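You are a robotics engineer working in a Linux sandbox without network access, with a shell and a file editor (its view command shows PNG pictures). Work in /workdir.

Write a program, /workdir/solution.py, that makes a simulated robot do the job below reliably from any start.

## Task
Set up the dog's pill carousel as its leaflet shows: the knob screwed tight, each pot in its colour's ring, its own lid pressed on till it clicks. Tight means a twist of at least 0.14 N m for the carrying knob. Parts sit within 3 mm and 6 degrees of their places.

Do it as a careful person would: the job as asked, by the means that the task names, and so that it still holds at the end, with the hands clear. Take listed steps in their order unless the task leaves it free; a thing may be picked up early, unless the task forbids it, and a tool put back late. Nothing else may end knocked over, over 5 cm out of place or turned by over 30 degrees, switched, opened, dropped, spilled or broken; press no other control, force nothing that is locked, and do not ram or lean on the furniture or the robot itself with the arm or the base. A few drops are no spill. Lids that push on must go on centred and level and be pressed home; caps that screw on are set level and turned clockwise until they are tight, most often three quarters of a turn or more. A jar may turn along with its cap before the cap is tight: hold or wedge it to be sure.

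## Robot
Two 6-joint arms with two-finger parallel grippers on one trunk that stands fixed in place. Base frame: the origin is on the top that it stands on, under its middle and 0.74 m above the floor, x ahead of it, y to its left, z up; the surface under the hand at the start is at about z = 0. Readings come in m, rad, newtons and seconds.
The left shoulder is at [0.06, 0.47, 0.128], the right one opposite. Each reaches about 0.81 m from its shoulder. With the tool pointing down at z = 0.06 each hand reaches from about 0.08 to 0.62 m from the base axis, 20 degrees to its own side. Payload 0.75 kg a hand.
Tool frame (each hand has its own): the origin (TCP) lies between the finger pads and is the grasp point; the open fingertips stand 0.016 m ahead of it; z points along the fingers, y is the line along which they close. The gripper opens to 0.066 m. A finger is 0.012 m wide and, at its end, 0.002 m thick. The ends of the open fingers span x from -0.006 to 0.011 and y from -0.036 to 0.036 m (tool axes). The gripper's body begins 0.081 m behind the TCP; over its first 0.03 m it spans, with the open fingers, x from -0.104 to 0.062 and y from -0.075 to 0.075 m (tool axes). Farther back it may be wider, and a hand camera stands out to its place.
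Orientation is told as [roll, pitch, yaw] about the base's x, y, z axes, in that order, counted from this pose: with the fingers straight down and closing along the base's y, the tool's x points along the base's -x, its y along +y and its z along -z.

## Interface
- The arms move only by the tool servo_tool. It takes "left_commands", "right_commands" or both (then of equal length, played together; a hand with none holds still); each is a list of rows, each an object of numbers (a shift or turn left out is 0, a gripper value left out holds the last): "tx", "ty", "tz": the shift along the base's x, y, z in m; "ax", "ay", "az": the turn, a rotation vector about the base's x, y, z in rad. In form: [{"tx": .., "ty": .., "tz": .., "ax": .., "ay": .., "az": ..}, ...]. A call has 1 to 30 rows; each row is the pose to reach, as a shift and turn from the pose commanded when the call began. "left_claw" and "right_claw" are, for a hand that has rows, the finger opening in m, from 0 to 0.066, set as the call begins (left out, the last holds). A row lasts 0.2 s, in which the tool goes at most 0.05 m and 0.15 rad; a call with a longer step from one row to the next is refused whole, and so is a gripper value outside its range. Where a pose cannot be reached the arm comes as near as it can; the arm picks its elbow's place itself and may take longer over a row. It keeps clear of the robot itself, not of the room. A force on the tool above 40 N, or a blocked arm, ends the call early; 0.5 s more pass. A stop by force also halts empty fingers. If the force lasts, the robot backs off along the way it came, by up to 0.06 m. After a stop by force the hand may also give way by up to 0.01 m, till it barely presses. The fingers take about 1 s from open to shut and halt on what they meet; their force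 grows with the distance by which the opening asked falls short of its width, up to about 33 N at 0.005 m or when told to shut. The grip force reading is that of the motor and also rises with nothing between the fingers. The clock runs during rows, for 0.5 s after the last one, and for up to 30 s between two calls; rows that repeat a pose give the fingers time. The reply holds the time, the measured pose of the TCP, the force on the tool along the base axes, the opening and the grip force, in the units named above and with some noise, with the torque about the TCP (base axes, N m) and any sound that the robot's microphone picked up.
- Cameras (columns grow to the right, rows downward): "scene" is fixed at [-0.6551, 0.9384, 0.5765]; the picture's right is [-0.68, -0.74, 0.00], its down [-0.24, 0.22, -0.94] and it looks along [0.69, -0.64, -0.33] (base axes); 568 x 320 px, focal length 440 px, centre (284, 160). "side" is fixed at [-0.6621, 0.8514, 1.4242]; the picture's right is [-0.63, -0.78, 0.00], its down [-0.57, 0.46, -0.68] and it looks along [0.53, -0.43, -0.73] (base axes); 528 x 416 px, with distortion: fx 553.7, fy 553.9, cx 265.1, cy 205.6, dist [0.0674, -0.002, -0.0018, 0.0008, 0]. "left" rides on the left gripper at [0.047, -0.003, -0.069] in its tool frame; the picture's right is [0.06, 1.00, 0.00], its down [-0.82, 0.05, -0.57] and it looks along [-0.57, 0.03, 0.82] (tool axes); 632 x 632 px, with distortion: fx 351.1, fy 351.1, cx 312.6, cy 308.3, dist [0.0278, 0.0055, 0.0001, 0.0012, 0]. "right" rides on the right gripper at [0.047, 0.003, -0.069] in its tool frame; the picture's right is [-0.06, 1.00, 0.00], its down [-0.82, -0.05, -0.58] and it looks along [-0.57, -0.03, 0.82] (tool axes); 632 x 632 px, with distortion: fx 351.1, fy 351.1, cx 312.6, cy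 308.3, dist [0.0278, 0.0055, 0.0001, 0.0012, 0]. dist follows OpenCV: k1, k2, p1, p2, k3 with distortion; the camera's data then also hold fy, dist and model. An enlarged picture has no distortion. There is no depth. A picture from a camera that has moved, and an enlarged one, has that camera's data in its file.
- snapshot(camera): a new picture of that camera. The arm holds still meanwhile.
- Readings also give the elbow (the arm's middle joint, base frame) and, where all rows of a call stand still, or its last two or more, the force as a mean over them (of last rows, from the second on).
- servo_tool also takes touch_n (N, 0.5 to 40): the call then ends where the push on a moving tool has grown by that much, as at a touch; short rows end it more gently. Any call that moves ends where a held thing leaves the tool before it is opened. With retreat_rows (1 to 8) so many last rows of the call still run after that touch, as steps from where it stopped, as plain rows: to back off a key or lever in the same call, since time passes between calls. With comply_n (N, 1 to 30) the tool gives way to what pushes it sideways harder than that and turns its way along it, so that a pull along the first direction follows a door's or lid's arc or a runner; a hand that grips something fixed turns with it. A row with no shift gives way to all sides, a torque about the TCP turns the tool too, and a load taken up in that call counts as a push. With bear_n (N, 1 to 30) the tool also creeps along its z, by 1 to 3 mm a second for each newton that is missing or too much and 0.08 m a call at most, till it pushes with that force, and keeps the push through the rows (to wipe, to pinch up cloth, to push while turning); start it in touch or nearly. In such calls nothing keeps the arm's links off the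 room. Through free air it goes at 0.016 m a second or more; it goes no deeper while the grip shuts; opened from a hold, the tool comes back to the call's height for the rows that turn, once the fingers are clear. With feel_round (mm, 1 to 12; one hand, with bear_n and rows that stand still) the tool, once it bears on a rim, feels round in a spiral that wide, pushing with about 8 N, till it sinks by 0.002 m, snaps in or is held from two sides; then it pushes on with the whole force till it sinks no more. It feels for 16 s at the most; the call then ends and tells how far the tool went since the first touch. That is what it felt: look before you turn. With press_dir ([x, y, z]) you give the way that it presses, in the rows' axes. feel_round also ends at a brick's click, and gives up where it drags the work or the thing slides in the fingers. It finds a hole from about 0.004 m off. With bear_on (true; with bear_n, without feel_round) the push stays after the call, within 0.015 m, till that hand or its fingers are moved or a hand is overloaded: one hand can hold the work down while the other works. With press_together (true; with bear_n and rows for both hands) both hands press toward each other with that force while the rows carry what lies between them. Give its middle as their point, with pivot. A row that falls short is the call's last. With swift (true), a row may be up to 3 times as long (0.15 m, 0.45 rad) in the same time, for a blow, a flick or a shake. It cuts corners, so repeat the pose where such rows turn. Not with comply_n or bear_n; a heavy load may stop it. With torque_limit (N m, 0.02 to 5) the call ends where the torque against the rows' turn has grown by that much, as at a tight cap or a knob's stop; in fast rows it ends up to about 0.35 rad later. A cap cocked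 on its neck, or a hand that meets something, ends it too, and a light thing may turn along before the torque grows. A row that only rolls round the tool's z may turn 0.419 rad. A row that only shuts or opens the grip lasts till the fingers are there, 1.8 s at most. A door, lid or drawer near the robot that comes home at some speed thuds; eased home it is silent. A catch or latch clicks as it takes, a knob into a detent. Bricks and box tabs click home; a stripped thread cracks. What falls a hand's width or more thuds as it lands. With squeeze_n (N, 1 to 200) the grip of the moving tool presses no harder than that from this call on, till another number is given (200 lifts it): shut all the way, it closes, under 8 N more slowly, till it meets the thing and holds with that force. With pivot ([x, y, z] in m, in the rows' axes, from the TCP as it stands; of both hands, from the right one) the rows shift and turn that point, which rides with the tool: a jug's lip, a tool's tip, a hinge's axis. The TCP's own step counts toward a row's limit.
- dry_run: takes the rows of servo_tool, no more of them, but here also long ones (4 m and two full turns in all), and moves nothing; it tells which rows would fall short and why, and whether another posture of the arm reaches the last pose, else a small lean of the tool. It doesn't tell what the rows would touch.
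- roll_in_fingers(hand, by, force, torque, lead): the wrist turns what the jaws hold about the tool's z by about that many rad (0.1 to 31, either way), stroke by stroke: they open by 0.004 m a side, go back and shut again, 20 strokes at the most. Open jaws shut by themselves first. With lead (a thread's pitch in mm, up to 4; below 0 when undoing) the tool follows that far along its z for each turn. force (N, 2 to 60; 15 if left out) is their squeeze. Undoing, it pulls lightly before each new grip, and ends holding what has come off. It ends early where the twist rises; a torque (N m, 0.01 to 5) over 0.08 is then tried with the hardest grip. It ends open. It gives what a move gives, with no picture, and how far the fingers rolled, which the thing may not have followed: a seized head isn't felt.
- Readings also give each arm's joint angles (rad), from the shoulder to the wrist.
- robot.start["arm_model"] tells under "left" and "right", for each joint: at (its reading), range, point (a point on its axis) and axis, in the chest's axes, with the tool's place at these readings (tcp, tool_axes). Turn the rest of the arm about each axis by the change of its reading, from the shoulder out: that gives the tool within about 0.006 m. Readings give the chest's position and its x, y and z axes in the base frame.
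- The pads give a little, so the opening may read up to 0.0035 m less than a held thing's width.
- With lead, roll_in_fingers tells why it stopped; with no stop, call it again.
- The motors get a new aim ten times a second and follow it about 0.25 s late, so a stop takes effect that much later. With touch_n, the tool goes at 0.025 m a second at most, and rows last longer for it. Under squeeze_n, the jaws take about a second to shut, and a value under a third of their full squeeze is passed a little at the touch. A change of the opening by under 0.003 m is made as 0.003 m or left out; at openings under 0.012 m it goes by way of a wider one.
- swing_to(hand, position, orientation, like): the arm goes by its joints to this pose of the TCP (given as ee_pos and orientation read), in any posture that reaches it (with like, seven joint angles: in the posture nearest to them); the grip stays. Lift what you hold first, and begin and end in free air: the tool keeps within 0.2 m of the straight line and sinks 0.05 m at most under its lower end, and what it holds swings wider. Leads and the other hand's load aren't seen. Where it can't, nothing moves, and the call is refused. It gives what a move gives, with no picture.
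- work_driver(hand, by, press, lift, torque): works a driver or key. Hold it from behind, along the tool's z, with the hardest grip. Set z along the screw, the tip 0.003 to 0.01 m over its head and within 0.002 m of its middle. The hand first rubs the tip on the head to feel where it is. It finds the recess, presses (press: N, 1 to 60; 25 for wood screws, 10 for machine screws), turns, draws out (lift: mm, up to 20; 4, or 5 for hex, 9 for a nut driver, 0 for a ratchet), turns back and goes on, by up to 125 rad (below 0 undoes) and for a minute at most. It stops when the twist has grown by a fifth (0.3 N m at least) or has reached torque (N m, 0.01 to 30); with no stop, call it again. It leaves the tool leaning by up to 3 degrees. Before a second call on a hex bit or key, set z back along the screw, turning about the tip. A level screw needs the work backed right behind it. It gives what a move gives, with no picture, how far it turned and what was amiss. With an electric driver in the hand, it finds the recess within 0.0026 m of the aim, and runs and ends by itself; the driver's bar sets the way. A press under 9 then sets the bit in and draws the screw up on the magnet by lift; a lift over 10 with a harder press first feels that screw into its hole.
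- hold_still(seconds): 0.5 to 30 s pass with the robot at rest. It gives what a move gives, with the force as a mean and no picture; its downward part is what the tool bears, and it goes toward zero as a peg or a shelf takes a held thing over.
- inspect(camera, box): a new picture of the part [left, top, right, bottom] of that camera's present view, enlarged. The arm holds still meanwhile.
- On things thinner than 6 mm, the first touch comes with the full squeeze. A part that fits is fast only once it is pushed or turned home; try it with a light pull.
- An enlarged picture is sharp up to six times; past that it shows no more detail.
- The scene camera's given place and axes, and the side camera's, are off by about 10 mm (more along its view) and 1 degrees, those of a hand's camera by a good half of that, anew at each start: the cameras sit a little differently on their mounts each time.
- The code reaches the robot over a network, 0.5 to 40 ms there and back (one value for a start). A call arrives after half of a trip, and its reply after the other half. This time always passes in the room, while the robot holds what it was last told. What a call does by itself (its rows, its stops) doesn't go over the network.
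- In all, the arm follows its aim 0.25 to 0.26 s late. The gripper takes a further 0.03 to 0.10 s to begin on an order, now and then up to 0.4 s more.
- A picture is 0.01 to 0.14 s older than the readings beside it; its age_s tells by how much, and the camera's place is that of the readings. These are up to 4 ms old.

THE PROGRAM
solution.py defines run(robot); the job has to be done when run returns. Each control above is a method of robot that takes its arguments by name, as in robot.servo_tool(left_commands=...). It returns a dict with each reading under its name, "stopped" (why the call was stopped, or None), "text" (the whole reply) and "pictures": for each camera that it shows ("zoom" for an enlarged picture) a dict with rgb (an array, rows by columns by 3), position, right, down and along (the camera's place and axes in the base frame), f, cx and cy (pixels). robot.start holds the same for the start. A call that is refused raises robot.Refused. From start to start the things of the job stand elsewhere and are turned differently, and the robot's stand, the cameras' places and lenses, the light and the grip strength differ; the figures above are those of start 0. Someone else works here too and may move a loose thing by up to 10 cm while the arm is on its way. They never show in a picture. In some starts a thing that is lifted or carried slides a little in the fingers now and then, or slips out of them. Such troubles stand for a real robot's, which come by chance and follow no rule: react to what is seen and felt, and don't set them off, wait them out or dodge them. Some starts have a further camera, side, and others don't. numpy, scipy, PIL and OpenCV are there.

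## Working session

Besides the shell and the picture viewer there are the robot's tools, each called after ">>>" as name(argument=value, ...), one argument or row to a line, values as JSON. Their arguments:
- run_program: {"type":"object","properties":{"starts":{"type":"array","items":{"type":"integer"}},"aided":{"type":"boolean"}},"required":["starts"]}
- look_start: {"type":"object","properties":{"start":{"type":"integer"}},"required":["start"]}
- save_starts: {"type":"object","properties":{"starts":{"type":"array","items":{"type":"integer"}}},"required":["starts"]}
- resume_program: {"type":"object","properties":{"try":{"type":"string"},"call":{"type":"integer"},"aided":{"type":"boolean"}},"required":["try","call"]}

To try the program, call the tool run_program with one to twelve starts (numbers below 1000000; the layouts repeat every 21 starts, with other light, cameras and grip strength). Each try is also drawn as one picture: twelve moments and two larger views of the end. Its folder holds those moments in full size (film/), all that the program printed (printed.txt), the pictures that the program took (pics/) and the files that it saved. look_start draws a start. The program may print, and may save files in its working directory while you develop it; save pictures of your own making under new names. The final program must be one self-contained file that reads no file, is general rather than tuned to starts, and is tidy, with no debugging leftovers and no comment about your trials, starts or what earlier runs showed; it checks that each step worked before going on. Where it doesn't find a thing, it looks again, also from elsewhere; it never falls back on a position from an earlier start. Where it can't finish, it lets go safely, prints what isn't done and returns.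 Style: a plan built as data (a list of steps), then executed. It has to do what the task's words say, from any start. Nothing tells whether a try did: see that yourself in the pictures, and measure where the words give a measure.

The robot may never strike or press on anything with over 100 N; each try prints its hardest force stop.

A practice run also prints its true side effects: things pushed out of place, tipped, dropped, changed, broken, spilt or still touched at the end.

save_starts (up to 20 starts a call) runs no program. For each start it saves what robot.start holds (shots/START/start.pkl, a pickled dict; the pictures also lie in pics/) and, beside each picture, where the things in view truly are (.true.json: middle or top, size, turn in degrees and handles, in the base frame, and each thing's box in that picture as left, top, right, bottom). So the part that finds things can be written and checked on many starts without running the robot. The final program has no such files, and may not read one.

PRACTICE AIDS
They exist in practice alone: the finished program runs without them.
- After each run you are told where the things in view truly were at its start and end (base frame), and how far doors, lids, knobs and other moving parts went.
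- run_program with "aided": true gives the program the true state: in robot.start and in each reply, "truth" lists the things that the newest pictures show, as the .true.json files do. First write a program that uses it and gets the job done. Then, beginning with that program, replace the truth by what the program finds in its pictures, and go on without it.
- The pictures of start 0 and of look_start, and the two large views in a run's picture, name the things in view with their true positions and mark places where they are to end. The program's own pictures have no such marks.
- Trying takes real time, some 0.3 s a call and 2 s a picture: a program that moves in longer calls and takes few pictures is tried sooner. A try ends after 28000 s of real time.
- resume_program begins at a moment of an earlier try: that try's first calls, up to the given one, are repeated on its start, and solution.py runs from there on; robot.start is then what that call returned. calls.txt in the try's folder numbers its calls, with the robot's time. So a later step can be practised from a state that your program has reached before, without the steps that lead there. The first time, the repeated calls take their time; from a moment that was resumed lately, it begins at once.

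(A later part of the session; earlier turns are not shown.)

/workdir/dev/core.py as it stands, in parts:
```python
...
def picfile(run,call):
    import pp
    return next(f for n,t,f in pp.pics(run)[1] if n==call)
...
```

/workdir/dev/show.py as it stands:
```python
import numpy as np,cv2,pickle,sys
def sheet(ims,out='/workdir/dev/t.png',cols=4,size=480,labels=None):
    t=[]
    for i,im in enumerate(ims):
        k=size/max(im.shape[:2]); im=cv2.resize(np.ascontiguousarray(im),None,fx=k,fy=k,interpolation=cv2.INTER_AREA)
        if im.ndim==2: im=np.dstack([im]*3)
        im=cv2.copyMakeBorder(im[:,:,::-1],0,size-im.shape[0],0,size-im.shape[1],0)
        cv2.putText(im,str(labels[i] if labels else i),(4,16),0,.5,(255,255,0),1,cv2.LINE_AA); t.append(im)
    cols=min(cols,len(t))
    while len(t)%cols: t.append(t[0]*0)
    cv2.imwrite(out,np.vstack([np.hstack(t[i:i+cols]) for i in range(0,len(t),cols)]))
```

>>> run_program(
  starts=[107,108,115,116,117,119,122,123,124,112,110,118],
)

```text
start 107: the program ran to its end; ended at 1253 s after 742 calls; force stops 0; side effects: none; picture: runs/034_start107/film.png
truly, at the start (base frame, m): pill carousel base middle [0.318, -0.156, 0.016], turned 89.0 degrees; day pot middle [0.401, 0.061, 0.017], turned -178.0 degrees; day pot middle [0.243, 0.018, 0.017], turned 36.0 degrees; day pot middle [0.397, 0.125, 0.017], turned 102.0 degrees; day pot middle [0.332, 0.013, 0.017], turned -122.0 degrees; day pot middle [0.374, -0.326, 0.017], turned -153.0 degrees; day pot middle [0.166, 0.108, 0.017], turned 87.0 degrees; day pot middle [0.074, -0.109, 0.017], turned -78.0 degrees; day lid middle [0.273, -0.422, 0.006], turned 23.0 degrees; day lid middle [0.444, -0.497, 0.006], turned 46.0 degrees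; day lid middle [0.493, -0.125, 0.006], turned -162.0 degrees; day lid middle [0.439, -0.394, 0.006], turned -99.0 degrees; day lid middle [0.319, -0.548, 0.006], turned -25.0 degrees; day lid middle [0.051, -0.221, 0.006], turned 114.0 degrees; day lid middle [0.354, -0.393, 0.006], turned -5.0 degrees; carrying knob middle [0.203, -0.437, 0.017], turned -95.0 degrees
truly, at the end (base frame, m): pill carousel base middle [0.318, -0.156, 0.016], turned 89.0 degrees; day pot middle [0.257, -0.155, 0.037], turned 129.0 degrees; day pot middle [0.281, -0.108, 0.037], turned -66.0 degrees; day pot middle [0.333, -0.098, 0.037], turned -67.0 degrees; day pot middle [0.374, -0.131, 0.037], turned 16.0 degrees; day pot middle [0.372, -0.184, 0.037], turned -34.0 degrees; day pot middle [0.33, -0.216, 0.037], turned 97.0 degrees; day pot middle [0.279, -0.203, 0.037], turned -129.0 degrees; day lid middle [0.257, -0.155, 0.051], turned -9.0 degrees; day lid middle [0.281, -0.108, 0.051], turned -25.0 degrees; day lid middle [0.333, -0.098, 0.051], turned -4.0 degrees; day lid middle [0.374, -0.131, 0.051], turned 70.0 degrees; day lid middle [0.372, -0.184, 0.051], turned 124.0 degrees; day lid middle [0.33, -0.216, 0.051], turned 103.0 degrees; day lid middle [0.279, -0.203, 0.051], turned 14.0 degrees; carrying knob middle [0.318, -0.156, 0.06], turned -26.0 degrees
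seat the red pot: the red pot has moved
The pill carousel is set up.

start 108: the program ran to its end; ended at 1425 s after 798 calls; force stops 0; side effects: none; picture: runs/034_start108/film.png
truly, at the start (base frame, m): pill carousel base middle [0.328, -0.071, 0.016], turned -88.0 degrees; day pot middle [0.125, 0.041, 0.017], turned 62.0 degrees; day pot middle [0.495, 0.204, 0.017], turned 25.0 degrees; day pot middle [0.354, 0.329, 0.017], turned -11.0 degrees; day pot middle [0.398, 0.212, 0.017], turned -47.0 degrees; day pot middle [0.224, 0.247, 0.017], turned 96.0 degrees; day pot middle [0.34, 0.124, 0.017], turned -87.0 degrees; day pot middle [0.423, 0.099, 0.017], turned -19.0 degrees; day lid middle [0.278, -0.304, 0.006], turned -177.0 degrees; day lid middle [0.488, -0.096, 0.006], turned 76.0 degrees; day lid middle [0.484, -0.32, 0.006], turned 155.0 degrees; day lid middle [0.464, -0.428, 0.006], turned 33.0 degrees; day lid middle [0.082, -0.286, 0.006], turned 142.0 degrees; day lid middle [0.136, -0.141, 0.006], turned -112.0 degrees; day lid middle [0.405, -0.283, 0.006], turned -51.0 degrees; carrying knob middle [0.216, -0.526, 0.017], turned 129.0 degrees
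truly, at the end (base frame, m): pill carousel base middle [0.337, -0.015, 0.016], turned -87.0 degrees; day pot middle [0.397, -0.011, 0.037], turned -175.0 degrees; day pot middle [0.377, -0.06, 0.037], turned 0.0 degrees; day pot middle [0.325, -0.075, 0.037], turned -81.0 degrees; day pot middle [0.283, -0.044, 0.037], turned 46.0 degrees; day pot middle [0.28, 0.01, 0.037], turned 118.0 degrees; day pot middle [0.32, 0.044, 0.037], turned -94.0 degrees; day pot middle [0.372, 0.035, 0.037], turned -46.0 degrees; day lid middle [0.397, -0.011, 0.051], turned -57.0 degrees; day lid middle [0.377, -0.06, 0.051], turned 138.0 degrees; day lid middle [0.325, -0.075, 0.051], turned -132.0 degrees; day lid middle [0.283, -0.044, 0.051], turned 20.0 degrees; day lid middle [0.28, 0.01, 0.051], turned 25.0 degrees; day lid middle [0.32, 0.044, 0.051], turned 70.0 degrees; day lid middle [0.372, 0.035, 0.051], turned -68.0 degrees; carrying knob middle [0.337, -0.015, 0.06], turned -162.0 degrees
The pill carousel is set up.

start 115: the program ran to its end; ended at 1290 s after 774 calls; force stops 0; side effects: none; picture: runs/034_start115/film.png
truly, at the start (base frame, m): pill carousel base middle [0.221, -0.055, 0.016], turned -104.0 degrees; day pot middle [0.09, 0.261, 0.017], turned 124.0 degrees; day pot middle [0.41, -0.025, 0.017], turned 94.0 degrees; day pot middle [0.437, 0.22, 0.017], turned -78.0 degrees; day pot middle [0.018, 0.126, 0.017], turned -9.0 degrees; day pot middle [0.407, -0.112, 0.017], turned 178.0 degrees; day pot middle [0.182, 0.17, 0.017], turned 103.0 degrees; day pot middle [0.253, 0.251, 0.017], turned -176.0 degrees; day lid middle [0.028, -0.318, 0.006], turned -161.0 degrees; day lid middle [0.312, -0.495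, 0.006], turned 180.0 degrees; day lid middle [0.242, -0.273, 0.006], turned 93.0 degrees; day lid middle [0.02, -0.16, 0.006], turned 96.0 degrees; day lid middle [0.363, -0.256, 0.006], turned 145.0 degrees; day lid middle [0.14, -0.252, 0.006], turned -54.0 degrees; day lid middle [0.17, -0.349, 0.006], turned -167.0 degrees; carrying knob middle [0.443, -0.348, 0.017], turned -137.0 degrees
truly, at the end (base frame, m): pill carousel base middle [0.221, -0.055, 0.016], turned -104.0 degrees; day pot middle [0.279, -0.071, 0.037], turned 160.0 degrees; day pot middle [0.245, -0.111, 0.037], turned 29.0 degrees; day pot middle [0.193, -0.11, 0.037], turned 168.0 degrees; day pot middle [0.161, -0.067, 0.037], turned 50.0 degrees; day pot middle [0.174, -0.016, 0.037], turned 13.0 degrees; day pot middle [0.222, 0.006, 0.037], turned 80.0 degrees; day pot middle [0.269, -0.018, 0.037], turned 72.0 degrees; day lid middle [0.279, -0.071, 0.051], turned -155.0 degrees; day lid middle [0.245, -0.111, 0.051], turned -125.0 degrees; day lid middle [0.193, -0.11, 0.051], turned 39.0 degrees; day lid middle [0.161, -0.067, 0.051], turned 111.0 degrees; day lid middle [0.174, -0.016, 0.051], turned 131.0 degrees; day lid middle [0.222, 0.006, 0.051], turned -148.0 degrees; day lid middle [0.269, -0.018, 0.051], turned -42.0 degrees; carrying knob middle [0.5, -0.283, 0.018], turned 138.0 degrees
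screw the knob tight: the right arm was stopped: stopped in row 6 (right hand): the held thing left the tool; the commanded pose is now the measured one
screw the knob tight: the knob is not to be seen
screw the knob tight: the knob is not to be seen
screw the knob tight: the knob is not to be seen
screw the knob tight: the knob is not to be seen
screw the knob tight: the knob is not to be seen
Not done: screw the knob tight

start 116: the program ran to its end; ended at 1328 s after 767 calls; force stops 0; side effects: none; picture: runs/034_start116/film.png
truly, at the start (base frame, m): pill carousel base middle [0.221, -0.077, 0.016], turned 50.0 degrees; day pot middle [0.119, 0.178, 0.017], turned -135.0 degrees; day pot middle [0.499, -0.016, 0.017], turned -128.0 degrees; day pot middle [0.208, 0.263, 0.017], turned 25.0 degrees; day pot middle [0.536, 0.156, 0.017], turned 84.0 degrees; day pot middle [0.283, 0.215, 0.017], turned 132.0 degrees; day pot middle [0.365, 0.193, 0.017], turned 57.0 degrees; day pot middle [0.429, 0.126, 0.017], turned -111.0 degrees; day lid middle [0.406, -0.384, 0.006], turned -134.0 degrees; day lid middle [0.484, -0.157, 0.006], turned -36.0 degrees; day lid middle [0.341, -0.482, 0.006], turned -83.0 degrees; day lid middle [0.366, -0.295, 0.006], turned 179.0 degrees; day lid middle [0.05, -0.299, 0.006], turned -103.0 degrees; day lid middle [0.43, -0.293, 0.006], turned 1.0 degrees; day lid middle [0.183, -0.283, 0.006], turned -41.0 degrees; carrying knob middle [0.452, -0.535, 0.017], turned -50.0 degrees
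truly, at the end (base frame, m): pill carousel base middle [0.22, -0.077, 0.016], turned 50.0 degrees; day pot middle [0.174, -0.038, 0.037], turned -115.0 degrees; day pot middle [0.222, -0.017, 0.037], turned 102.0 degrees; day pot middle [0.269, -0.04, 0.037], turned -23.0 degrees; day pot middle [0.279, -0.093, 0.037], turned -7.0 degrees; day pot middle [0.245, -0.133, 0.037], turned 111.0 degrees; day pot middle [0.192, -0.131, 0.037], turned -3.0 degrees; day pot middle [0.161, -0.09, 0.037], turned -72.0 degrees; day lid middle [0.174, -0.038, 0.051], turned 155.0 degrees; day lid middle [0.222, -0.017, 0.051], turned 114.0 degrees; day lid middle [0.269, -0.04, 0.051], turned 106.0 degrees; day lid middle [0.279, -0.093, 0.051], turned -72.0 degrees; day lid middle [0.245, -0.133, 0.051], turned -94.0 degrees; day lid middle [0.192, -0.131, 0.051], turned 61.0 degrees; day lid middle [0.161, -0.09, 0.051], turned -112.0 degrees; carrying knob middle [0.22, -0.077, 0.06], turned -50.0 degrees
seat the yellow pot: the yellow pot has moved
The pill carousel is set up.

start 117: the program ran to its end; ended at 1291 s after 748 calls; force stops 0; side effects: none; picture: runs/034_start117/film.png
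truly, at the start (base frame, m): pill carousel base middle [0.283, -0.072, 0.016], turned -92.0 degrees; day pot middle [0.418, 0.314, 0.017], turned 180.0 degrees; day pot middle [0.221, 0.118, 0.017], turned 96.0 degrees; day pot middle [0.409, 0.088, 0.017], turned -167.0 degrees; day pot middle [0.453, 0.203, 0.017], turned 45.0 degrees; day pot middle [0.306, 0.081, 0.017], turned -173.0 degrees; day pot middle [0.265, 0.309, 0.017], turned -107.0 degrees; day pot middle [0.445, -0.091, 0.017], turned -139.0 degrees; day lid middle [0.406, -0.242, 0.006], turned -49.0 degrees; day lid middle [0.542, -0.308, 0.006], turned 50.0 degrees; day lid middle [0.486, -0.221, 0.006], turned 5.0 degrees; day lid middle [0.311, -0.328, 0.006], turned -112.0 degrees; day lid middle [0.491, 0.114, 0.006], turned -75.0 degrees; day lid middle [0.422, -0.392, 0.006], turned -27.0 degrees; day lid middle [0.38, -0.465, 0.006], turned 136.0 degrees; carrying knob middle [0.271, -0.43, 0.017], turned -43.0 degrees
truly, at the end (base frame, m): pill carousel base middle [0.283, -0.073, 0.016], turned -93.0 degrees; day pot middle [0.344, -0.076, 0.037], turned -159.0 degrees; day pot middle [0.319, -0.122, 0.037], turned 106.0 degrees; day pot middle [0.266, -0.132, 0.037], turned 141.0 degrees; day pot middle [0.226, -0.097, 0.037], turned -36.0 degrees; day pot middle [0.23, -0.044, 0.037], turned -146.0 degrees; day pot middle [0.272, -0.012, 0.037], turned -159.0 degrees; day pot middle [0.323, -0.028, 0.037], turned 38.0 degrees; day lid middle [0.344, -0.076, 0.051], turned 78.0 degrees; day lid middle [0.319, -0.122, 0.051], turned 137.0 degrees; day lid middle [0.266, -0.132, 0.051], turned 3.0 degrees; day lid middle [0.226, -0.097, 0.051], turned -144.0 degrees; day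 lid middle [0.23, -0.044, 0.051], turned 23.0 degrees; day lid middle [0.272, -0.012, 0.051], turned -139.0 degrees; day lid middle [0.323, -0.028, 0.051], turned -14.0 degrees; carrying knob middle [0.283, -0.073, 0.06], turned -63.0 degrees
The pill carousel is set up.

start 119: the program ran to its end; ended at 1449 s after 808 calls; force stops 0; side effects: none; picture: runs/034_start119/film.png
truly, at the start (base frame, m): pill carousel base middle [0.182, -0.095, 0.016], turned -98.0 degrees; day pot middle [0.186, 0.173, 0.017], turned -72.0 degrees; day pot middle [-0.103, 0.175, 0.017], turned 172.0 degrees; day pot middle [0.108, 0.194, 0.017], turned -157.0 degrees; day pot middle [0.444, 0.191, 0.017], turned -70.0 degrees; day pot middle [-0.094, 0.078, 0.017], turned 14.0 degrees; day pot middle [0.363, 0.216, 0.017], turned -89.0 degrees; day pot middle [0.1, 0.072, 0.017], turned -90.0 degrees; day lid middle [0.352, -0.115, 0.006], turned -138.0 degrees; day lid middle [0.21, -0.279, 0.006], turned -91.0 degrees; day lid middle [0.038, -0.317, 0.006], turned -73.0 degrees; day lid middle [0.003, -0.169, 0.006], turned -110.0 degrees; day lid middle [0.317, -0.4, 0.006], turned -43.0 degrees; day lid middle [0.186, 0.076, 0.006], turned 130.0 degrees; day lid middle [0.229, -0.441, 0.006], turned -162.0 degrees; carrying knob middle [0.33, -0.316, 0.017], turned -148.0 degrees
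truly, at the end (base frame, m): pill carousel base middle [0.183, -0.095, 0.016], turned -98.0 degrees; day pot middle [0.243, -0.104, 0.037], turned 32.0 degrees; day pot middle [0.214, -0.148, 0.037], turned -86.0 degrees; day pot middle [0.161, -0.153, 0.037], turned -142.0 degrees; day pot middle [0.125, -0.115, 0.037], turned 104.0 degrees; day pot middle [0.132, -0.062, 0.037], turned -133.0 degrees; day pot middle [0.177, -0.034, 0.037], turned -159.0 degrees; day pot middle [0.226, -0.054, 0.037], turned -158.0 degrees; day lid middle [0.243, -0.104, 0.051], turned -74.0 degrees; day lid middle [0.214, -0.148, 0.051], turned -47.0 degrees; day lid middle [0.161, -0.153, 0.051], turned -129.0 degrees; day lid middle [0.125, -0.115, 0.051], turned 174.0 degrees; day lid middle [0.132, -0.062, 0.051], turned -70.0 degrees; day lid middle [0.177, -0.034, 0.051], turned 143.0 degrees; day lid middle [0.226, -0.054, 0.051], turned 173.0 degrees; carrying knob middle [0.183, -0.095, 0.06], turned 2.0 degrees
The pill carousel is set up.

start 122: the program ran to its end; ended at 1382 s after 793 calls; force stops 0; side effects: none; picture: runs/034_start122/film.png
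truly, at the start (base frame, m): pill carousel base middle [0.252, -0.083, 0.016], turned -84.0 degrees; day pot middle [0.121, 0.248, 0.017], turned -142.0 degrees; day pot middle [0.338, 0.167, 0.017], turned 33.0 degrees; day pot middle [0.313, 0.244, 0.017], turned -43.0 degrees; day pot middle [0.32, 0.097, 0.017], turned 43.0 degrees; day pot middle [0.4, 0.076, 0.017], turned 68.0 degrees; day pot middle [0.2, 0.088, 0.017], turned -59.0 degrees; day pot middle [0.195, 0.24, 0.017], turned 59.0 degrees; day lid middle [0.386, -0.365, 0.006], turned -145.0 degrees; day lid middle [0.24, -0.397, 0.006], turned 174.0 degrees; day lid middle [0.007, -0.245, 0.006], turned -133.0 degrees; day lid middle [0.416, -0.534, 0.006], turned 113.0 degrees; day lid middle [0.413, -0.156, 0.006], turned 100.0 degrees; day lid middle [0.304, -0.368, 0.006], turned -175.0 degrees; day lid middle [0.261, -0.515, 0.006], turned -171.0 degrees; carrying knob middle [0.344, -0.276, 0.017], turned 138.0 degrees
truly, at the end (base frame, m): pill carousel base middle [0.252, -0.082, 0.016], turned -84.0 degrees; day pot middle [0.313, -0.077, 0.037], turned 13.0 degrees; day pot middle [0.295, -0.126, 0.037], turned 138.0 degrees; day pot middle [0.244, -0.143, 0.037], turned -4.0 degrees; day pot middle [0.2, -0.115, 0.037], turned 101.0 degrees; day pot middle [0.194, -0.061, 0.037], turned 104.0 degrees; day pot middle [0.232, -0.024, 0.037], turned -73.0 degrees; day pot middle [0.285, -0.032, 0.037], turned -16.0 degrees; day lid middle [0.313, -0.077, 0.051], turned 1.0 degrees; day lid middle [0.295, -0.126, 0.051], turned -101.0 degrees; day lid middle [0.244, -0.143, 0.051], turned 135.0 degrees; day lid middle [0.2, -0.115, 0.051], turned 128.0 degrees; day lid middle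 [0.194, -0.061, 0.051], turned 26.0 degrees; day lid middle [0.232, -0.024, 0.051], turned 71.0 degrees; day lid middle [0.285, -0.032, 0.051], turned 54.0 degrees; carrying knob middle [0.252, -0.082, 0.06], turned 15.0 degrees
press the yellow lid on: the right arm was stopped: stopped in row 6 (right hand): the held thing left the tool; the commanded pose is now the measured one
The pill carousel is set up.

start 123: the program ran to its end; ended at 1424 s after 819 calls; force stops 0; side effects: none; picture: runs/034_start123/film.png
truly, at the start (base frame, m): pill carousel base middle [0.443, -0.054, 0.016], turned 91.0 degrees; day pot middle [0.249, 0.136, 0.017], turned -116.0 degrees; day pot middle [0.2, -0.087, 0.017], turned 15.0 degrees; day pot middle [0.129, 0.019, 0.017], turned 69.0 degrees; day pot middle [0.354, 0.241, 0.017], turned 22.0 degrees; day pot middle [0.493, 0.154, 0.017], turned 161.0 degrees; day pot middle [0.212, 0.23, 0.017], turned 172.0 degrees; day pot middle [0.431, 0.101, 0.017], turned 168.0 degrees; day lid middle [0.146, -0.217, 0.006], turned -166.0 degrees; day lid middle [0.369, -0.355, 0.006], turned 140.0 degrees; day lid middle [0.451, -0.414, 0.006], turned 90.0 degrees; day lid middle [0.276, -0.033, 0.006], turned -66.0 degrees; day lid middle [0.497, -0.319, 0.006], turned -6.0 degrees; day lid middle [0.269, -0.286, 0.006], turned 83.0 degrees; day lid middle [0.262, -0.415, 0.006], turned -31.0 degrees; carrying knob middle [0.496, -0.235, 0.017], turned 149.0 degrees
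truly, at the end (base frame, m): pill carousel base middle [0.421, -0.078, 0.016], turned 90.0 degrees; day pot middle [0.36, -0.078, 0.037], turned 175.0 degrees; day pot middle [0.383, -0.031, 0.037], turned 177.0 degrees; day pot middle [0.435, -0.019, 0.037], turned -128.0 degrees; day pot middle [0.476, -0.052, 0.037], turned 90.0 degrees; day pot middle [0.476, -0.104, 0.037], turned -150.0 degrees; day pot middle [0.434, -0.138, 0.037], turned 155.0 degrees; day pot middle [0.383, -0.125, 0.037], turned 109.0 degrees; day lid middle [0.36, -0.078, 0.051], turned 105.0 degrees; day lid middle [0.383, -0.031, 0.051], turned 50.0 degrees; day lid middle [0.435, -0.019, 0.051], turned -39.0 degrees; day lid middle [0.476, -0.052, 0.051], turned -15.0 degrees; day lid middle [0.476, -0.104, 0.051], turned 136.0 degrees; day lid middle [0.434, -0.138, 0.051], turned 174.0 degrees; day lid middle [0.383, -0.125, 0.051], turned -21.0 degrees; carrying knob middle [0.421, -0.078, 0.06], turned -31.0 degrees
seat the orange pot: the orange pot has moved
The pill carousel is set up.

start 124: the program ran to its end; ended at 1699 s after 917 calls; force stops 0; side effects: none; picture: runs/034_start124/film.png
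truly, at the start (base frame, m): pill carousel base middle [0.174, -0.022, 0.016], turned -87.0 degrees; day pot middle [0.332, 0.1, 0.017], turned -124.0 degrees; day pot middle [-0.028, 0.322, 0.017], turned -29.0 degrees; day pot middle [0.24, 0.262, 0.017], turned -165.0 degrees; day pot middle [0.018, 0.121, 0.017], turned -46.0 degrees; day pot middle [-0.026, 0.202, 0.017], turned 6.0 degrees; day pot middle [0.12, 0.245, 0.017], turned 77.0 degrees; day pot middle [0.184, 0.19, 0.017], turned -79.0 degrees; day lid middle [0.222, -0.405, 0.006], turned -125.0 degrees; day lid middle [0.205, -0.241, 0.006], turned -8.0 degrees; day lid middle [0.188, -0.334, 0.006], turned 92.0 degrees; day lid middle [0.089, -0.237, 0.006], turned 134.0 degrees; day lid middle [0.349, -0.038, 0.006], turned -71.0 degrees; day lid middle [0.011, -0.317, 0.006], turned -121.0 degrees; day lid middle [0.305, -0.225, 0.006], turned 6.0 degrees; carrying knob middle [0.371, -0.361, 0.017], turned 52.0 degrees
truly, at the end (base frame, m): pill carousel base middle [0.174, -0.022, 0.016], turned -87.0 degrees; day pot middle [0.234, -0.019, 0.037], turned 135.0 degrees; day pot middle [0.215, -0.068, 0.037], turned -115.0 degrees; day pot middle [0.163, -0.083, 0.037], turned -50.0 degrees; day pot middle [0.121, -0.052, 0.037], turned 31.0 degrees; day pot middle [0.117, 0.002, 0.037], turned 87.0 degrees; day pot middle [0.157, 0.037, 0.037], turned 60.0 degrees; day pot middle [0.208, 0.028, 0.037], turned -145.0 degrees; day lid middle [0.234, -0.019, 0.051], turned 50.0 degrees; day lid middle [0.215, -0.068, 0.051], turned 45.0 degrees; day lid middle [0.163, -0.083, 0.051], turned -116.0 degrees; day lid middle [0.121, -0.052, 0.051], turned 56.0 degrees; day lid middle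 [0.117, 0.002, 0.051], turned -160.0 degrees; day lid middle [0.157, 0.037, 0.051], turned 53.0 degrees; day lid middle [0.208, 0.028, 0.051], turned 167.0 degrees; carrying knob middle [0.174, -0.022, 0.06], turned 86.0 degrees
screw the knob tight: the right arm was stopped: stopped in row 1 (right hand): the held thing left the tool; the commanded pose is now the measured one
screw the knob tight: the right arm was stopped: stopped in row 10 (right hand): the held thing left the tool; the commanded pose is now the measured one
seat the orange pot: the orange pot is not to be seen
press the blue lid on: the blue lid has moved
press the pink lid on: the base is not where it was
The pill carousel is set up.

start 112: the program ran to its end; ended at 1205 s after 691 calls; force stops 0; side effects: none; picture: runs/034_start112/film.png
truly, at the start (base frame, m): pill carousel base middle [0.253, -0.05, 0.016], turned -99.0 degrees; day pot middle [0.305, 0.16, 0.017], turned -10.0 degrees; day pot middle [0.427, 0.161, 0.017], turned -85.0 degrees; day pot middle [0.436, 0.002, 0.017], turned -126.0 degrees; day pot middle [0.289, 0.222, 0.017], turned -21.0 degrees; day pot middle [0.213, 0.126, 0.017], turned 130.0 degrees; day pot middle [0.189, 0.201, 0.017], turned -111.0 degrees; day pot middle [0.448, 0.074, 0.017], turned -23.0 degrees; day lid middle [0.318, -0.34, 0.006], turned -173.0 degrees; day lid middle [0.319, -0.426, 0.006], turned 44.0 degrees; day lid middle [0.091, -0.293, 0.006], turned 72.0 degrees; day lid middle [0.06, -0.165, 0.006], turned -101.0 degrees; day lid middle [0.279, -0.215, 0.006], turned 67.0 degrees; day lid middle [0.444, -0.155, 0.006], turned 113.0 degrees; day lid middle [0.233, -0.341, 0.006], turned 78.0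 degrees; carrying knob middle [0.427, -0.331, 0.017], turned 151.0 degrees
truly, at the end (base frame, m): pill carousel base middle [0.253, -0.051, 0.016], turned -101.0 degrees; day pot middle [0.313, -0.062, 0.037], turned 128.0 degrees; day pot middle [0.281, -0.106, 0.037], turned -5.0 degrees; day pot middle [0.228, -0.108, 0.037], turned -106.0 degrees; day pot middle [0.193, -0.067, 0.037], turned 27.0 degrees; day pot middle [0.203, -0.015, 0.037], turned 139.0 degrees; day pot middle [0.25, 0.01, 0.037], turned -131.0 degrees; day pot middle [0.299, -0.011, 0.037], turned -45.0 degrees; day lid middle [0.313, -0.062, 0.051], turned -54.0 degrees; day lid middle [0.281, -0.106, 0.051], turned 123.0 degrees; day lid middle [0.228, -0.108, 0.051], turned 27.0 degrees; day lid middle [0.193, -0.067, 0.051], turned 157.0 degrees; day lid middle [0.203, -0.015, 0.051], turned 7.0 degrees; day lid middle [0.25, 0.01, 0.051], turned -38.0 degrees; day lid middle [0.299, -0.011, 0.051], turned -123.0 degrees; carrying knob middle [0.253, -0.051, 0.06], turned 40.0 degrees
The pill carousel is set up.

start 110: the program ran to its end; ended at 1292 s after 760 calls; force stops 0; side effects: none; picture: runs/034_start110/film.png
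truly, at the start (base frame, m): pill carousel base middle [0.334, 0.019, 0.016], turned -90.0 degrees; day pot middle [0.228, 0.303, 0.017], turned -141.0 degrees; day pot middle [0.425, 0.373, 0.017], turned -45.0 degrees; day pot middle [0.428, 0.181, 0.017], turned -51.0 degrees; day pot middle [0.248, 0.206, 0.017], turned -59.0 degrees; day pot middle [0.122, 0.058, 0.017], turned 173.0 degrees; day pot middle [0.488, 0.053, 0.017], turned -137.0 degrees; day pot middle [0.474, 0.264, 0.017], turned 177.0 degrees; day lid middle [0.046, -0.163, 0.006], turned 8.0 degrees; day lid middle [0.54, -0.11, 0.006], turned -22.0 degrees; day lid middle [0.242, -0.156, 0.006], turned 61.0 degrees; day lid middle [0.354, -0.351, 0.006], turned -9.0 degrees; day lid middle [0.354, -0.208, 0.006], turned -27.0 degrees; day lid middle [0.453, -0.152, 0.006], turned -69.0 degrees; day lid middle [0.17, -0.275, 0.006], turned 115.0 degrees; carrying knob middle [0.512, -0.362, 0.017], turned -168.0 degrees
truly, at the end (base frame, m): pill carousel base middle [0.332, 0.02, 0.016], turned -92.0 degrees; day pot middle [0.393, 0.019, 0.037], turned 65.0 degrees; day pot middle [0.369, -0.029, 0.037], turned -79.0 degrees; day pot middle [0.317, -0.039, 0.037], turned 88.0 degrees; day pot middle [0.276, -0.005, 0.037], turned -2.0 degrees; day pot middle [0.278, 0.049, 0.037], turned -160.0 degrees; day pot middle [0.32, 0.08, 0.037], turned -150.0 degrees; day pot middle [0.371, 0.068, 0.037], turned 154.0 degrees; day lid middle [0.393, 0.019, 0.051], turned -125.0 degrees; day lid middle [0.369, -0.029, 0.051], turned 85.0 degrees; day lid middle [0.317, -0.039, 0.051], turned 49.0 degrees; day lid middle [0.276, -0.005, 0.051], turned -32.0 degrees; day lid middle [0.278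, 0.049, 0.051], turned -69.0 degrees; day lid middle [0.32, 0.08, 0.051], turned 3.0 degrees; day lid middle [0.371, 0.068, 0.051], turned 61.0 degrees; carrying knob middle [0.332, 0.02, 0.06], turned 79.0 degrees
seat the pink pot: the pink pot has moved
The pill carousel is set up.

start 118: the program ran to its end; ended at 1265 s after 742 calls; force stops 0; side effects: none; picture: runs/034_start118/film.png
truly, at the start (base frame, m): pill carousel base middle [0.2, -0.12, 0.016], turned -91.0 degrees; day pot middle [0.352, 0.049, 0.017], turned -21.0 degrees; day pot middle [0.326, 0.134, 0.017], turned 154.0 degrees; day pot middle [0.154, 0.112, 0.017], turned -23.0 degrees; day pot middle [0.24, 0.171, 0.017], turned 50.0 degrees; day pot middle [0.21, 0.045, 0.017], turned 82.0 degrees; day pot middle [0.019, 0.153, 0.017], turned -47.0 degrees; day pot middle [0.384, -0.107, 0.017], turned -155.0 degrees; day lid middle [0.385, -0.281, 0.006], turned 114.0 degrees; day lid middle [0.129, -0.584, 0.006], turned -61.0 degrees; day lid middle [0.244, -0.343, 0.006], turned -171.0 degrees; day lid middle [0.305, -0.487, 0.006], turned 66.0 degrees; day lid middle [0.401, -0.405, 0.006], turned 179.0 degrees; day lid middle [0.309, -0.401, 0.006], turned 82.0 degrees; day lid middle [0.163, -0.358, 0.006], turned -88.0 degrees; carrying knob middle [0.214, -0.444, 0.017], turned -114.0 degrees
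truly, at the end (base frame, m): pill carousel base middle [0.2, -0.121, 0.016], turned -91.0 degrees; day pot middle [0.261, -0.122, 0.037], turned 67.0 degrees; day pot middle [0.238, -0.169, 0.037], turned -166.0 degrees; day pot middle [0.186, -0.18, 0.037], turned -33.0 degrees; day pot middle [0.145, -0.146, 0.037], turned 38.0 degrees; day pot middle [0.146, -0.094, 0.037], turned -9.0 degrees; day pot middle [0.188, -0.062, 0.037], turned -67.0 degrees; day pot middle [0.239, -0.074, 0.037], turned -25.0 degrees; day lid middle [0.261, -0.122, 0.051], turned 122.0 degrees; day lid middle [0.238, -0.169, 0.051], turned 108.0 degrees; day lid middle [0.186, -0.18, 0.051], turned -151.0 degrees; day lid middle [0.145, -0.146, 0.051], turned 66.0 degrees; day lid middle [0.146, -0.094, 0.051], turned 178.0 degrees; day lid middle [0.188, -0.062, 0.051], turned -28.0 degrees; day lid middle [0.239, -0.074, 0.051], turned 71.0 degrees; carrying knob middle [0.2, -0.121, 0.06], turned -32.0 degrees
The pill carousel is set up.
```

```bash
cd /workdir && sed -n '/STEP screw/,/STEP seat/p' runs/034_start115/out.txt | cut -c1-240 | head -50; echo ======; grep -n -B7 -A7 TROUBLE runs/034_start124/out.txt | cut -c1-230
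```

```text
STEP screw the knob tight 81
  ideal right 0.0
the knob relay right 0.4 lean 0.9 at [ 0.437 -0.352  0.016] to [ 0.388 -0.419  0.073] q [[0.02, 0.29, 2.25, 1.51, 0.45, -2.09], [0.16, 0.82, 1.24, -0.01, 1.98, -0.01]] t 200.6
  #85  refit 0.63 197 [-0.3 -0.8  1.3  1.2  2.9  0. ]
    settle [-0.5 -0.2 -0.8] 0.7
  #88  refit 0.53 165 [-1.3 -0.4 -2.2  0.1  4.3 -0. ]
    settle [-0.1 -0.2  0.1] 0.2
  at grip [ 0.1 -0.1 -0.2 -1.2 -2.8 -1.3] 0.062
  #91  refit 0.51 99 [ 0.3  0.6 -1.   6.1  0.5 -0. ]
  #93  held 0.64 0.75 99 [ 0.3  0.1  3.7 -6.2 20.6 -0. ] 0.0298
  !! right 232.9 None stopped in row 6 (right hand): the held thing left the tool; the commanded pose is now the measured one [ 0.04  0.06  1.96  0.71  0.83 -1.08]
TROUBLE screw the knob tight the right arm was stopped: stopped in row 6 (right hand): the held thing left the tool; the commanded pose is now the measured one 232.9 
STEP screw the knob tight 94
  anchor False None [ 2.1 -2.1  4.4 -0.  -5.3  0.2]
  anchor False None [  0.9   1.8  -3.8  20.   -5.1 -15.1]
  #99  found base [ 0.218 -0.059 -0.   ] 0.69
  #101  #103  #105  #107  #109  #111  #113  #115  #118  #120  #122  #124  #126TROUBLE screw the knob tight the knob is not to be seen 279.4 
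STEP screw the knob tight 126
  anchor False None [-0.8 -0.5 -0.1  1.9 -0.5  0.3]
  anchor False None [-1.5 -2.5  4.7 -0.1 -0.3  2.4]
  #131  found base [ 0.218 -0.059 -0.   ] 0.7
  #133  #135  #137  #140  #142  #144  #146  #148  #151  #153  #155  #157  #159TROUBLE screw the knob tight the knob is not to be seen 337.0 
STEP screw the knob tight 159
  anchor False None [ 0.1  0.4 -0.7  0.   0.3  0.1]
  anchor False None [-2.  -0.9  5.   0.  -3.2 -0.1]
  #164  found base [ 0.218 -0.059 -0.   ] 0.71
  #166  #168  #170  #173  #175  #177  #179  #181  #184  #186  #188  #190  #192TROUBLE screw the knob tight the knob is not to be seen 397.6 
STEP screw the knob tight 192
  anchor False None [ 0.1 -0.8  0.  -0.  -1.2  0.1]
  anchor False None [-1.5 -1.2  5.5  4.  -6.3  0.3]
  #197  found base [ 0.218 -0.059 -0.   ] 0.71
  #199  #201  #203  #206  #208  #210  #212  #214  #217  #219  #221  #223  #225TROUBLE screw the knob tight the knob is not to be seen 454.7 
STEP screw the knob tight 225
  anchor False None [ 0.4 -0.5 -1.   0.2  4.5  0.3]
  anchor False None [-1.5 -2.4  4.3 -1.   0.1  1.5]
  #230  found base [ 0.218 -0.059 -0.   ] 0.73
  #232  #234  #236  #239  #241  #243  #245  #247  #250  #252  #254  #256  #258TROUBLE screw the knob tight the knob is not to be seen 510.6 
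STEP seat the purple pot 258
======
71-    settle [ 0.6 -1.6 -0.3] 1.8
72-    settle [-0.2 -0.6  0.1] 0.6
73-  at grip [ 0.5  0.3 -0.1  0.3  2.4  1.8] 0.062
74-  #218  refit 0.62 212 [-0.7 -0.9  0.4  2.6 -0.2  0. ]
75-  #220  held 0.0 0.34 208 [   4.9    9.2    3.3   -3.3 -288.9   -0.1] 0.027
76-  SLID
77-  !! right 515.8 None stopped in row 1 (right hand): the held thing left the tool; the commanded pose is now the measured one [ 0.34  0.33  1.87 -0.23  0.87 -1.15]
78:TROUBLE screw the knob tight the right arm was stopped: stopped in row 1 (right hand): the held thing left the tool; the commanded pose is now the measured one 515.8 
79-STEP screw the knob tight 221
80-  anchor False None [ 4.3 -5.9  5.7 -1.9 -0.9 -0.6]
81-  anchor False None [-0.8 -0.2 -1.7 10.4  1.4 -7.8]
82-  #227  found base [ 0.192 -0.028  0.   ] 0.68
83-  #229  found the knob [ 0.44  -0.416  0.016] [-0.26  0.97 -0.04] 0.74
84-  ideal right 0.0
85-the knob relay right 0.1 lean 1.57 at [ 0.44  -0.416  0.016] to [ 0.38  -0.477  0.027] q [[0.15, 0.47, 1.72, -0.05, 0.95, -1.65], [-0.05, 0.3, 1.97, 0.05, 0.87, 1.55]] t 527.4
--
102-    settle [0.4 0.1 0. ] 0.4
103-  #254  refit 0.67 253 [-1.   0.2 -0.6  0.7 -3.4  0. ]
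104-    settle [-0.2 -0.2  0.3] 0.3
105-  at grip [-0.1 -0.2 -0.4  0.9 -0.4  4.7] 0.062
106-  #257  refit 0.74 203 [ -0.9  -1.3  -0.1 -46.2  -3.1   0. ]
107-  #259  held 0.85 0.86 203 [ 0.6 -0.1  0.1 -0.4 -9.   0. ] 0.0292
108-  !! right 572.1 thud stopped in row 10 (right hand): the held thing left the tool; the commanded pose is now the measured one [-0.51  0.31  1.82  0.81  1.34  0.18]
109:TROUBLE screw the knob tight the right arm was stopped: stopped in row 10 (right hand): the held thing left the tool; the commanded pose is now the measured one 572.1 
110-STEP screw the knob tight 260
111-  anchor False None [-0.9  1.5 -6.2  0.1  1.6 -1.1]
112-  anchor False None [-0.6 -0.3  1.4  0.7 -2.1 -2.6]
113-  #266  found base [ 0.192 -0.029  0.   ] 0.8
114-  #268  #270  found the knob [ 0.507 -0.447  0.017] [ 0.27 -0.96 -0.04] 0.91
115-  ideal right 0.0
116-the knob relay right 0.12 lean 1.0 at [ 0.507 -0.447  0.016] to [ 0.467 -0.398  0.072] q [[-0.24, 0.87, 1.17, 0.53, 1.45, 0.9], [-0.24, 0.51, 1.85, 1.21, 1.1, -2.25]] t 591.5
--
300-  rest [-0.3  0.8 -0.2] [-2.3, 4.4, 4.3]
301-  before [238.7 -10.4  50.8]
302-  let go [238.8 -10.4  50.9] [ 0.3 -0.4  1.6  0.1  1.9  0.4] 0.042
303-  lifted [ 0.3 -0.3 -1.4  0.4  1.2 -2.3]
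304-  #487  base 0.67 741 [-0.3  0.2  0.3 -1.   0.8  0.3]
305-  seat the red pot 0.96 54 [-0.2  0.2  0.4  7.8 -6.4  0. ] True
306-STEP seat the orange pot 487
307:  #490  #492  #494  #496  #498  #501  #503  #505  #507  #509TROUBLE seat the orange pot the orange pot is not to be seen 1052.8 
308-STEP seat the orange pot 509
309-  anchor False None [ 1.1 -3.   5.2  0.1 -2.5 -3.7]
310-  anchor False None [ 0.7  0.6 -2.3  1.7  1.8 -0.1]
311-  #515  found base [ 0.193 -0.028 -0.   ] 0.61
312-  #518  #520  #522  #524  #526  found the orange pot [-0.031  0.322  0.017] [-0. -0.  1.] 0.91
313-  ideal right 0.78
314-the orange pot direct left 1.46 lean 0.08 at [-0.031  0.322  0.017] to [ 0.229 -0.073  0.052] q [[-2.12, -0.1, 2.4, -0.0, 0.92, -0.02], [-1.29, 1.02, 0.68, 0.06, 1.39, 2.34]] t 1074.7
--
387-  lifted [-0.3  0.5  0.4 -4.  -1.  -4.1]
388-  #603  base 0.7 704 [ 0.1 -0.2 -0.  -0.7 -1.1  0.2]
389-  seat the green pot 0.76 55 [-0.3 -0.1  0.3  5.7 -9.  -0. ] True
390-STEP press the blue lid on 603
391-  ideal right 0.46
392-the blue lid direct right 0.46 lean 0.0 at [ 0.354 -0.025  0.006] to [0.125 0.008 0.063] q [[0.99, 0.95, 0.92, 0.0, 1.27, -0.06], [1.43, 0.71, 1.2, 0.0, 1.24, 1.36]] t 1063.7
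393-  #606  refit 0.06 131 [ 0.2 -4.1 -0.  -0.   0.  -0. ]
394:TROUBLE press the blue lid on the blue lid has moved 1202.4 
395-STEP press the blue lid on 606
396-  anchor False None [ 0.4 -1.   2.5 -0.1 -0.4  0.5]
397-  anchor False None [ 0.5  1.4  1.2 -1.3  3.4  0.1]
398-  #612  found base [ 0.193 -0.028 -0.   ] 0.62
399-  ideal right 0.46
400-the blue lid direct right 0.5 lean 0.0 at [ 0.367 -0.05   0.006] to [ 0.14  -0.003  0.064] q [[0.94, 0.9, 1.01, -0.0, 1.23, -0.63], [1.4, 0.68, 1.24, 0.0, 1.22, 1.38]] t 1209.5
401-  #614  refit 0.82 125 [-0.1  0.1  0.7  0.2 -0.  -0. ]
--
479-    settle [ 0.5 -0.1  1.1] 0.8
480-  at grip [-0.3 -0.5 -1.1  1.5 -2.3 -2.4] 0.066
481-  #702  refit 0.9 119 [-0.5 -0.4  0.   0.6  0.5  0. ]
482-  #704  held 0.97 0.98 119 [-0.  -0.   0.1  4.6 11.7  0. ] 0.0411
483-  #707  held 0.84 0.81 80 [  0.   -0.    0.1  -0.4 -30.6   0. ] 0.0411
484-  base 0.05 612 [ -0.2   1.7   0.2   0.1   0.2 -12. ]
485-  base again 0.21 579 [   0.7    0.4    1.3   -0.6    3.3 -341.2]
486:TROUBLE press the pink lid on the base is not where it was 1365.2 
487-STEP press the pink lid on 707
488-  anchor False None [ 3.2 -3.2  4.6 -0.1  0.7  0.1]
489-  anchor False None [ 0.4  0.4 -1.9 -0.7 -5.8  0.2]
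490-  #712  #714  found base [ 0.193 -0.028  0.   ] 0.36
491-  before [ 293.1 -174.9   23.5]
492-  anchor False None [ 0.1 -0.5  0.3  0.1  3.1  0.3]
493-  let go [ 293.  -175.1   23.5] [ 0.  0.  0. -0.  0. -0.] 0.066
```

View /workdir/runs/034_start115/film.png

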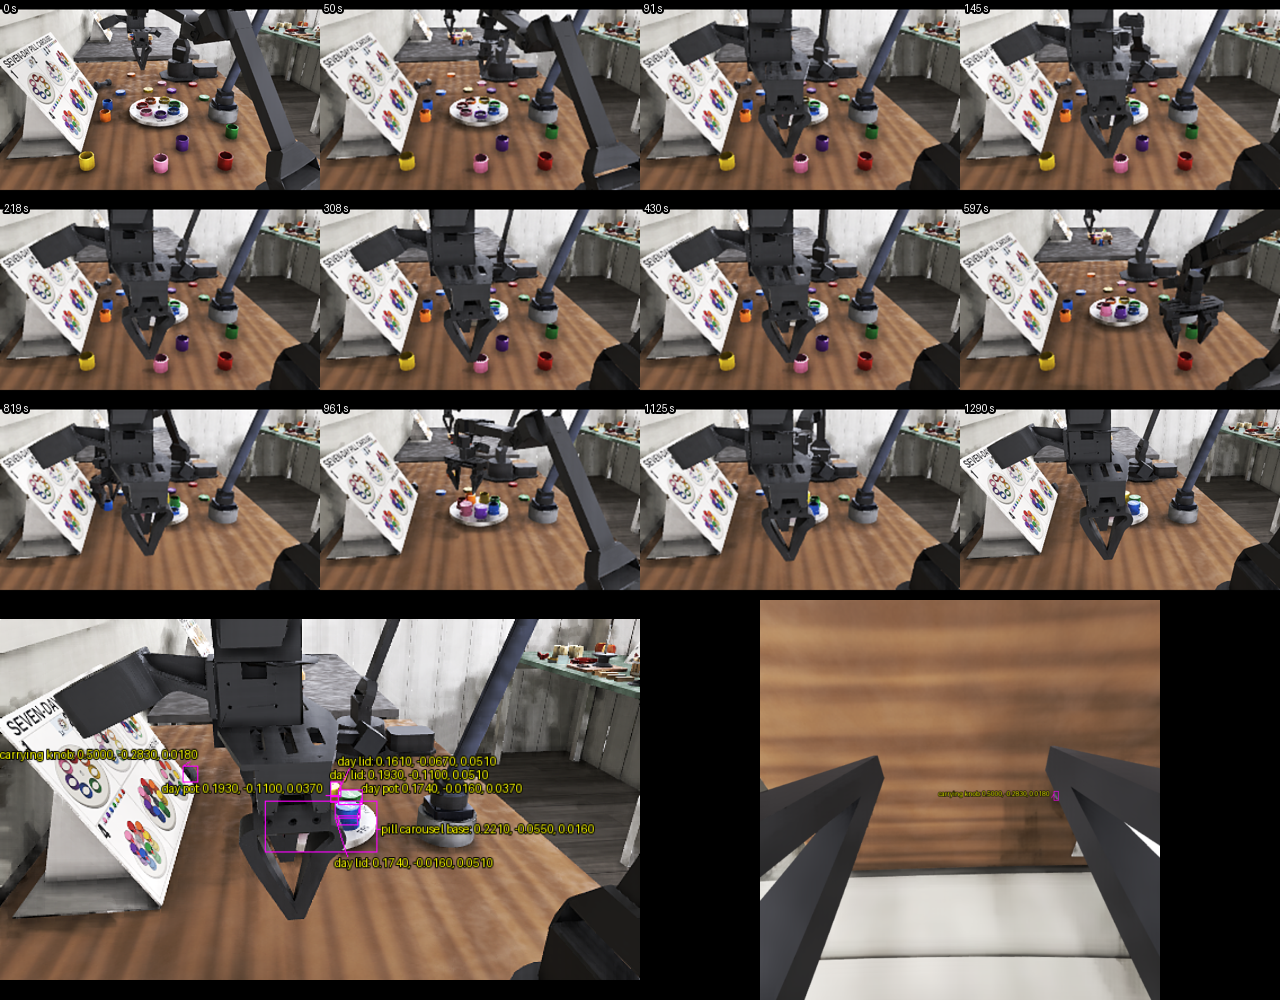

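```bash
cd /workdir/dev && cat ov.py pp.py | head -50; python - <<'E'
from core import *
ims=[]
for c in (93,101,103,105,107,109,111,113):
    im=cv2.imread(picfile('034_start115',c)); cv2.putText(im,str(c),(10,30),0,1,(0,255,255),2); ims.append(cv2.resize(im,(474,474)))
cv2.imwrite('/workdir/dev/o.png',np.vstack([np.hstack(ims[:4]),np.hstack(ims[4:])]))
E
```

```text
"""ov.py RUN call...: the program's pictures with what it believed drawn in"""
import sys
from core import *
from show import sheet
ims=[]
for c in sys.argv[2:]:
    R,arm,v=replay(sys.argv[1],int(c))
    im=overlay(v,R.bench.solids([arm.load]))
    if arm.load: overlay(v,arm.load.solids(v.tool@arm.in_hand),(255,255,255),im)
    ims.append(im)
sheet(ims,cols=2 if len(ims)<5 else 3,size=632 if len(ims)<5 else 520,labels=sys.argv[2:])
"""pp.py RUN t0 t1 [film files]: sheet of the program's pictures between two robot times"""
import sys,glob,cv2
from show import sheet
def pics(name):
    run=glob.glob(f'/workdir/runs/{name}')[0]
    fs=sorted((int(f.split('/')[-1].split('_')[0]),f) for f in glob.glob(run+'/pics/*.png')); fs=[f for n,f in fs if n>0]
    calls=[l.split() for l in open(run+'/calls.txt') if 'snapshot' in l]
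    calls=calls[len(calls)-len(fs):]
    return run,[(int(c[0]),float(c[1]),f) for c,f in zip(calls,fs)]
if __name__=='__main__':
    run,P=pics(sys.argv[1]); lo,hi=float(sys.argv[2]),float(sys.argv[3])
    P=[p for p in P if lo<=p[1]<=hi]
    extra=[f'{run}/film/{x}' for x in sys.argv[4:]]
    ims=[cv2.imread(f)[:,:,::-1] for f in [p[2] for p in P]+extra]
    sheet(ims,cols=3 if len(ims)<7 else 4,size=520 if len(ims)<7 else 400,labels=[f'{p[0]} {p[1]}s {p[2].split("/")[-1]}' for p in P]+sys.argv[4:])
```

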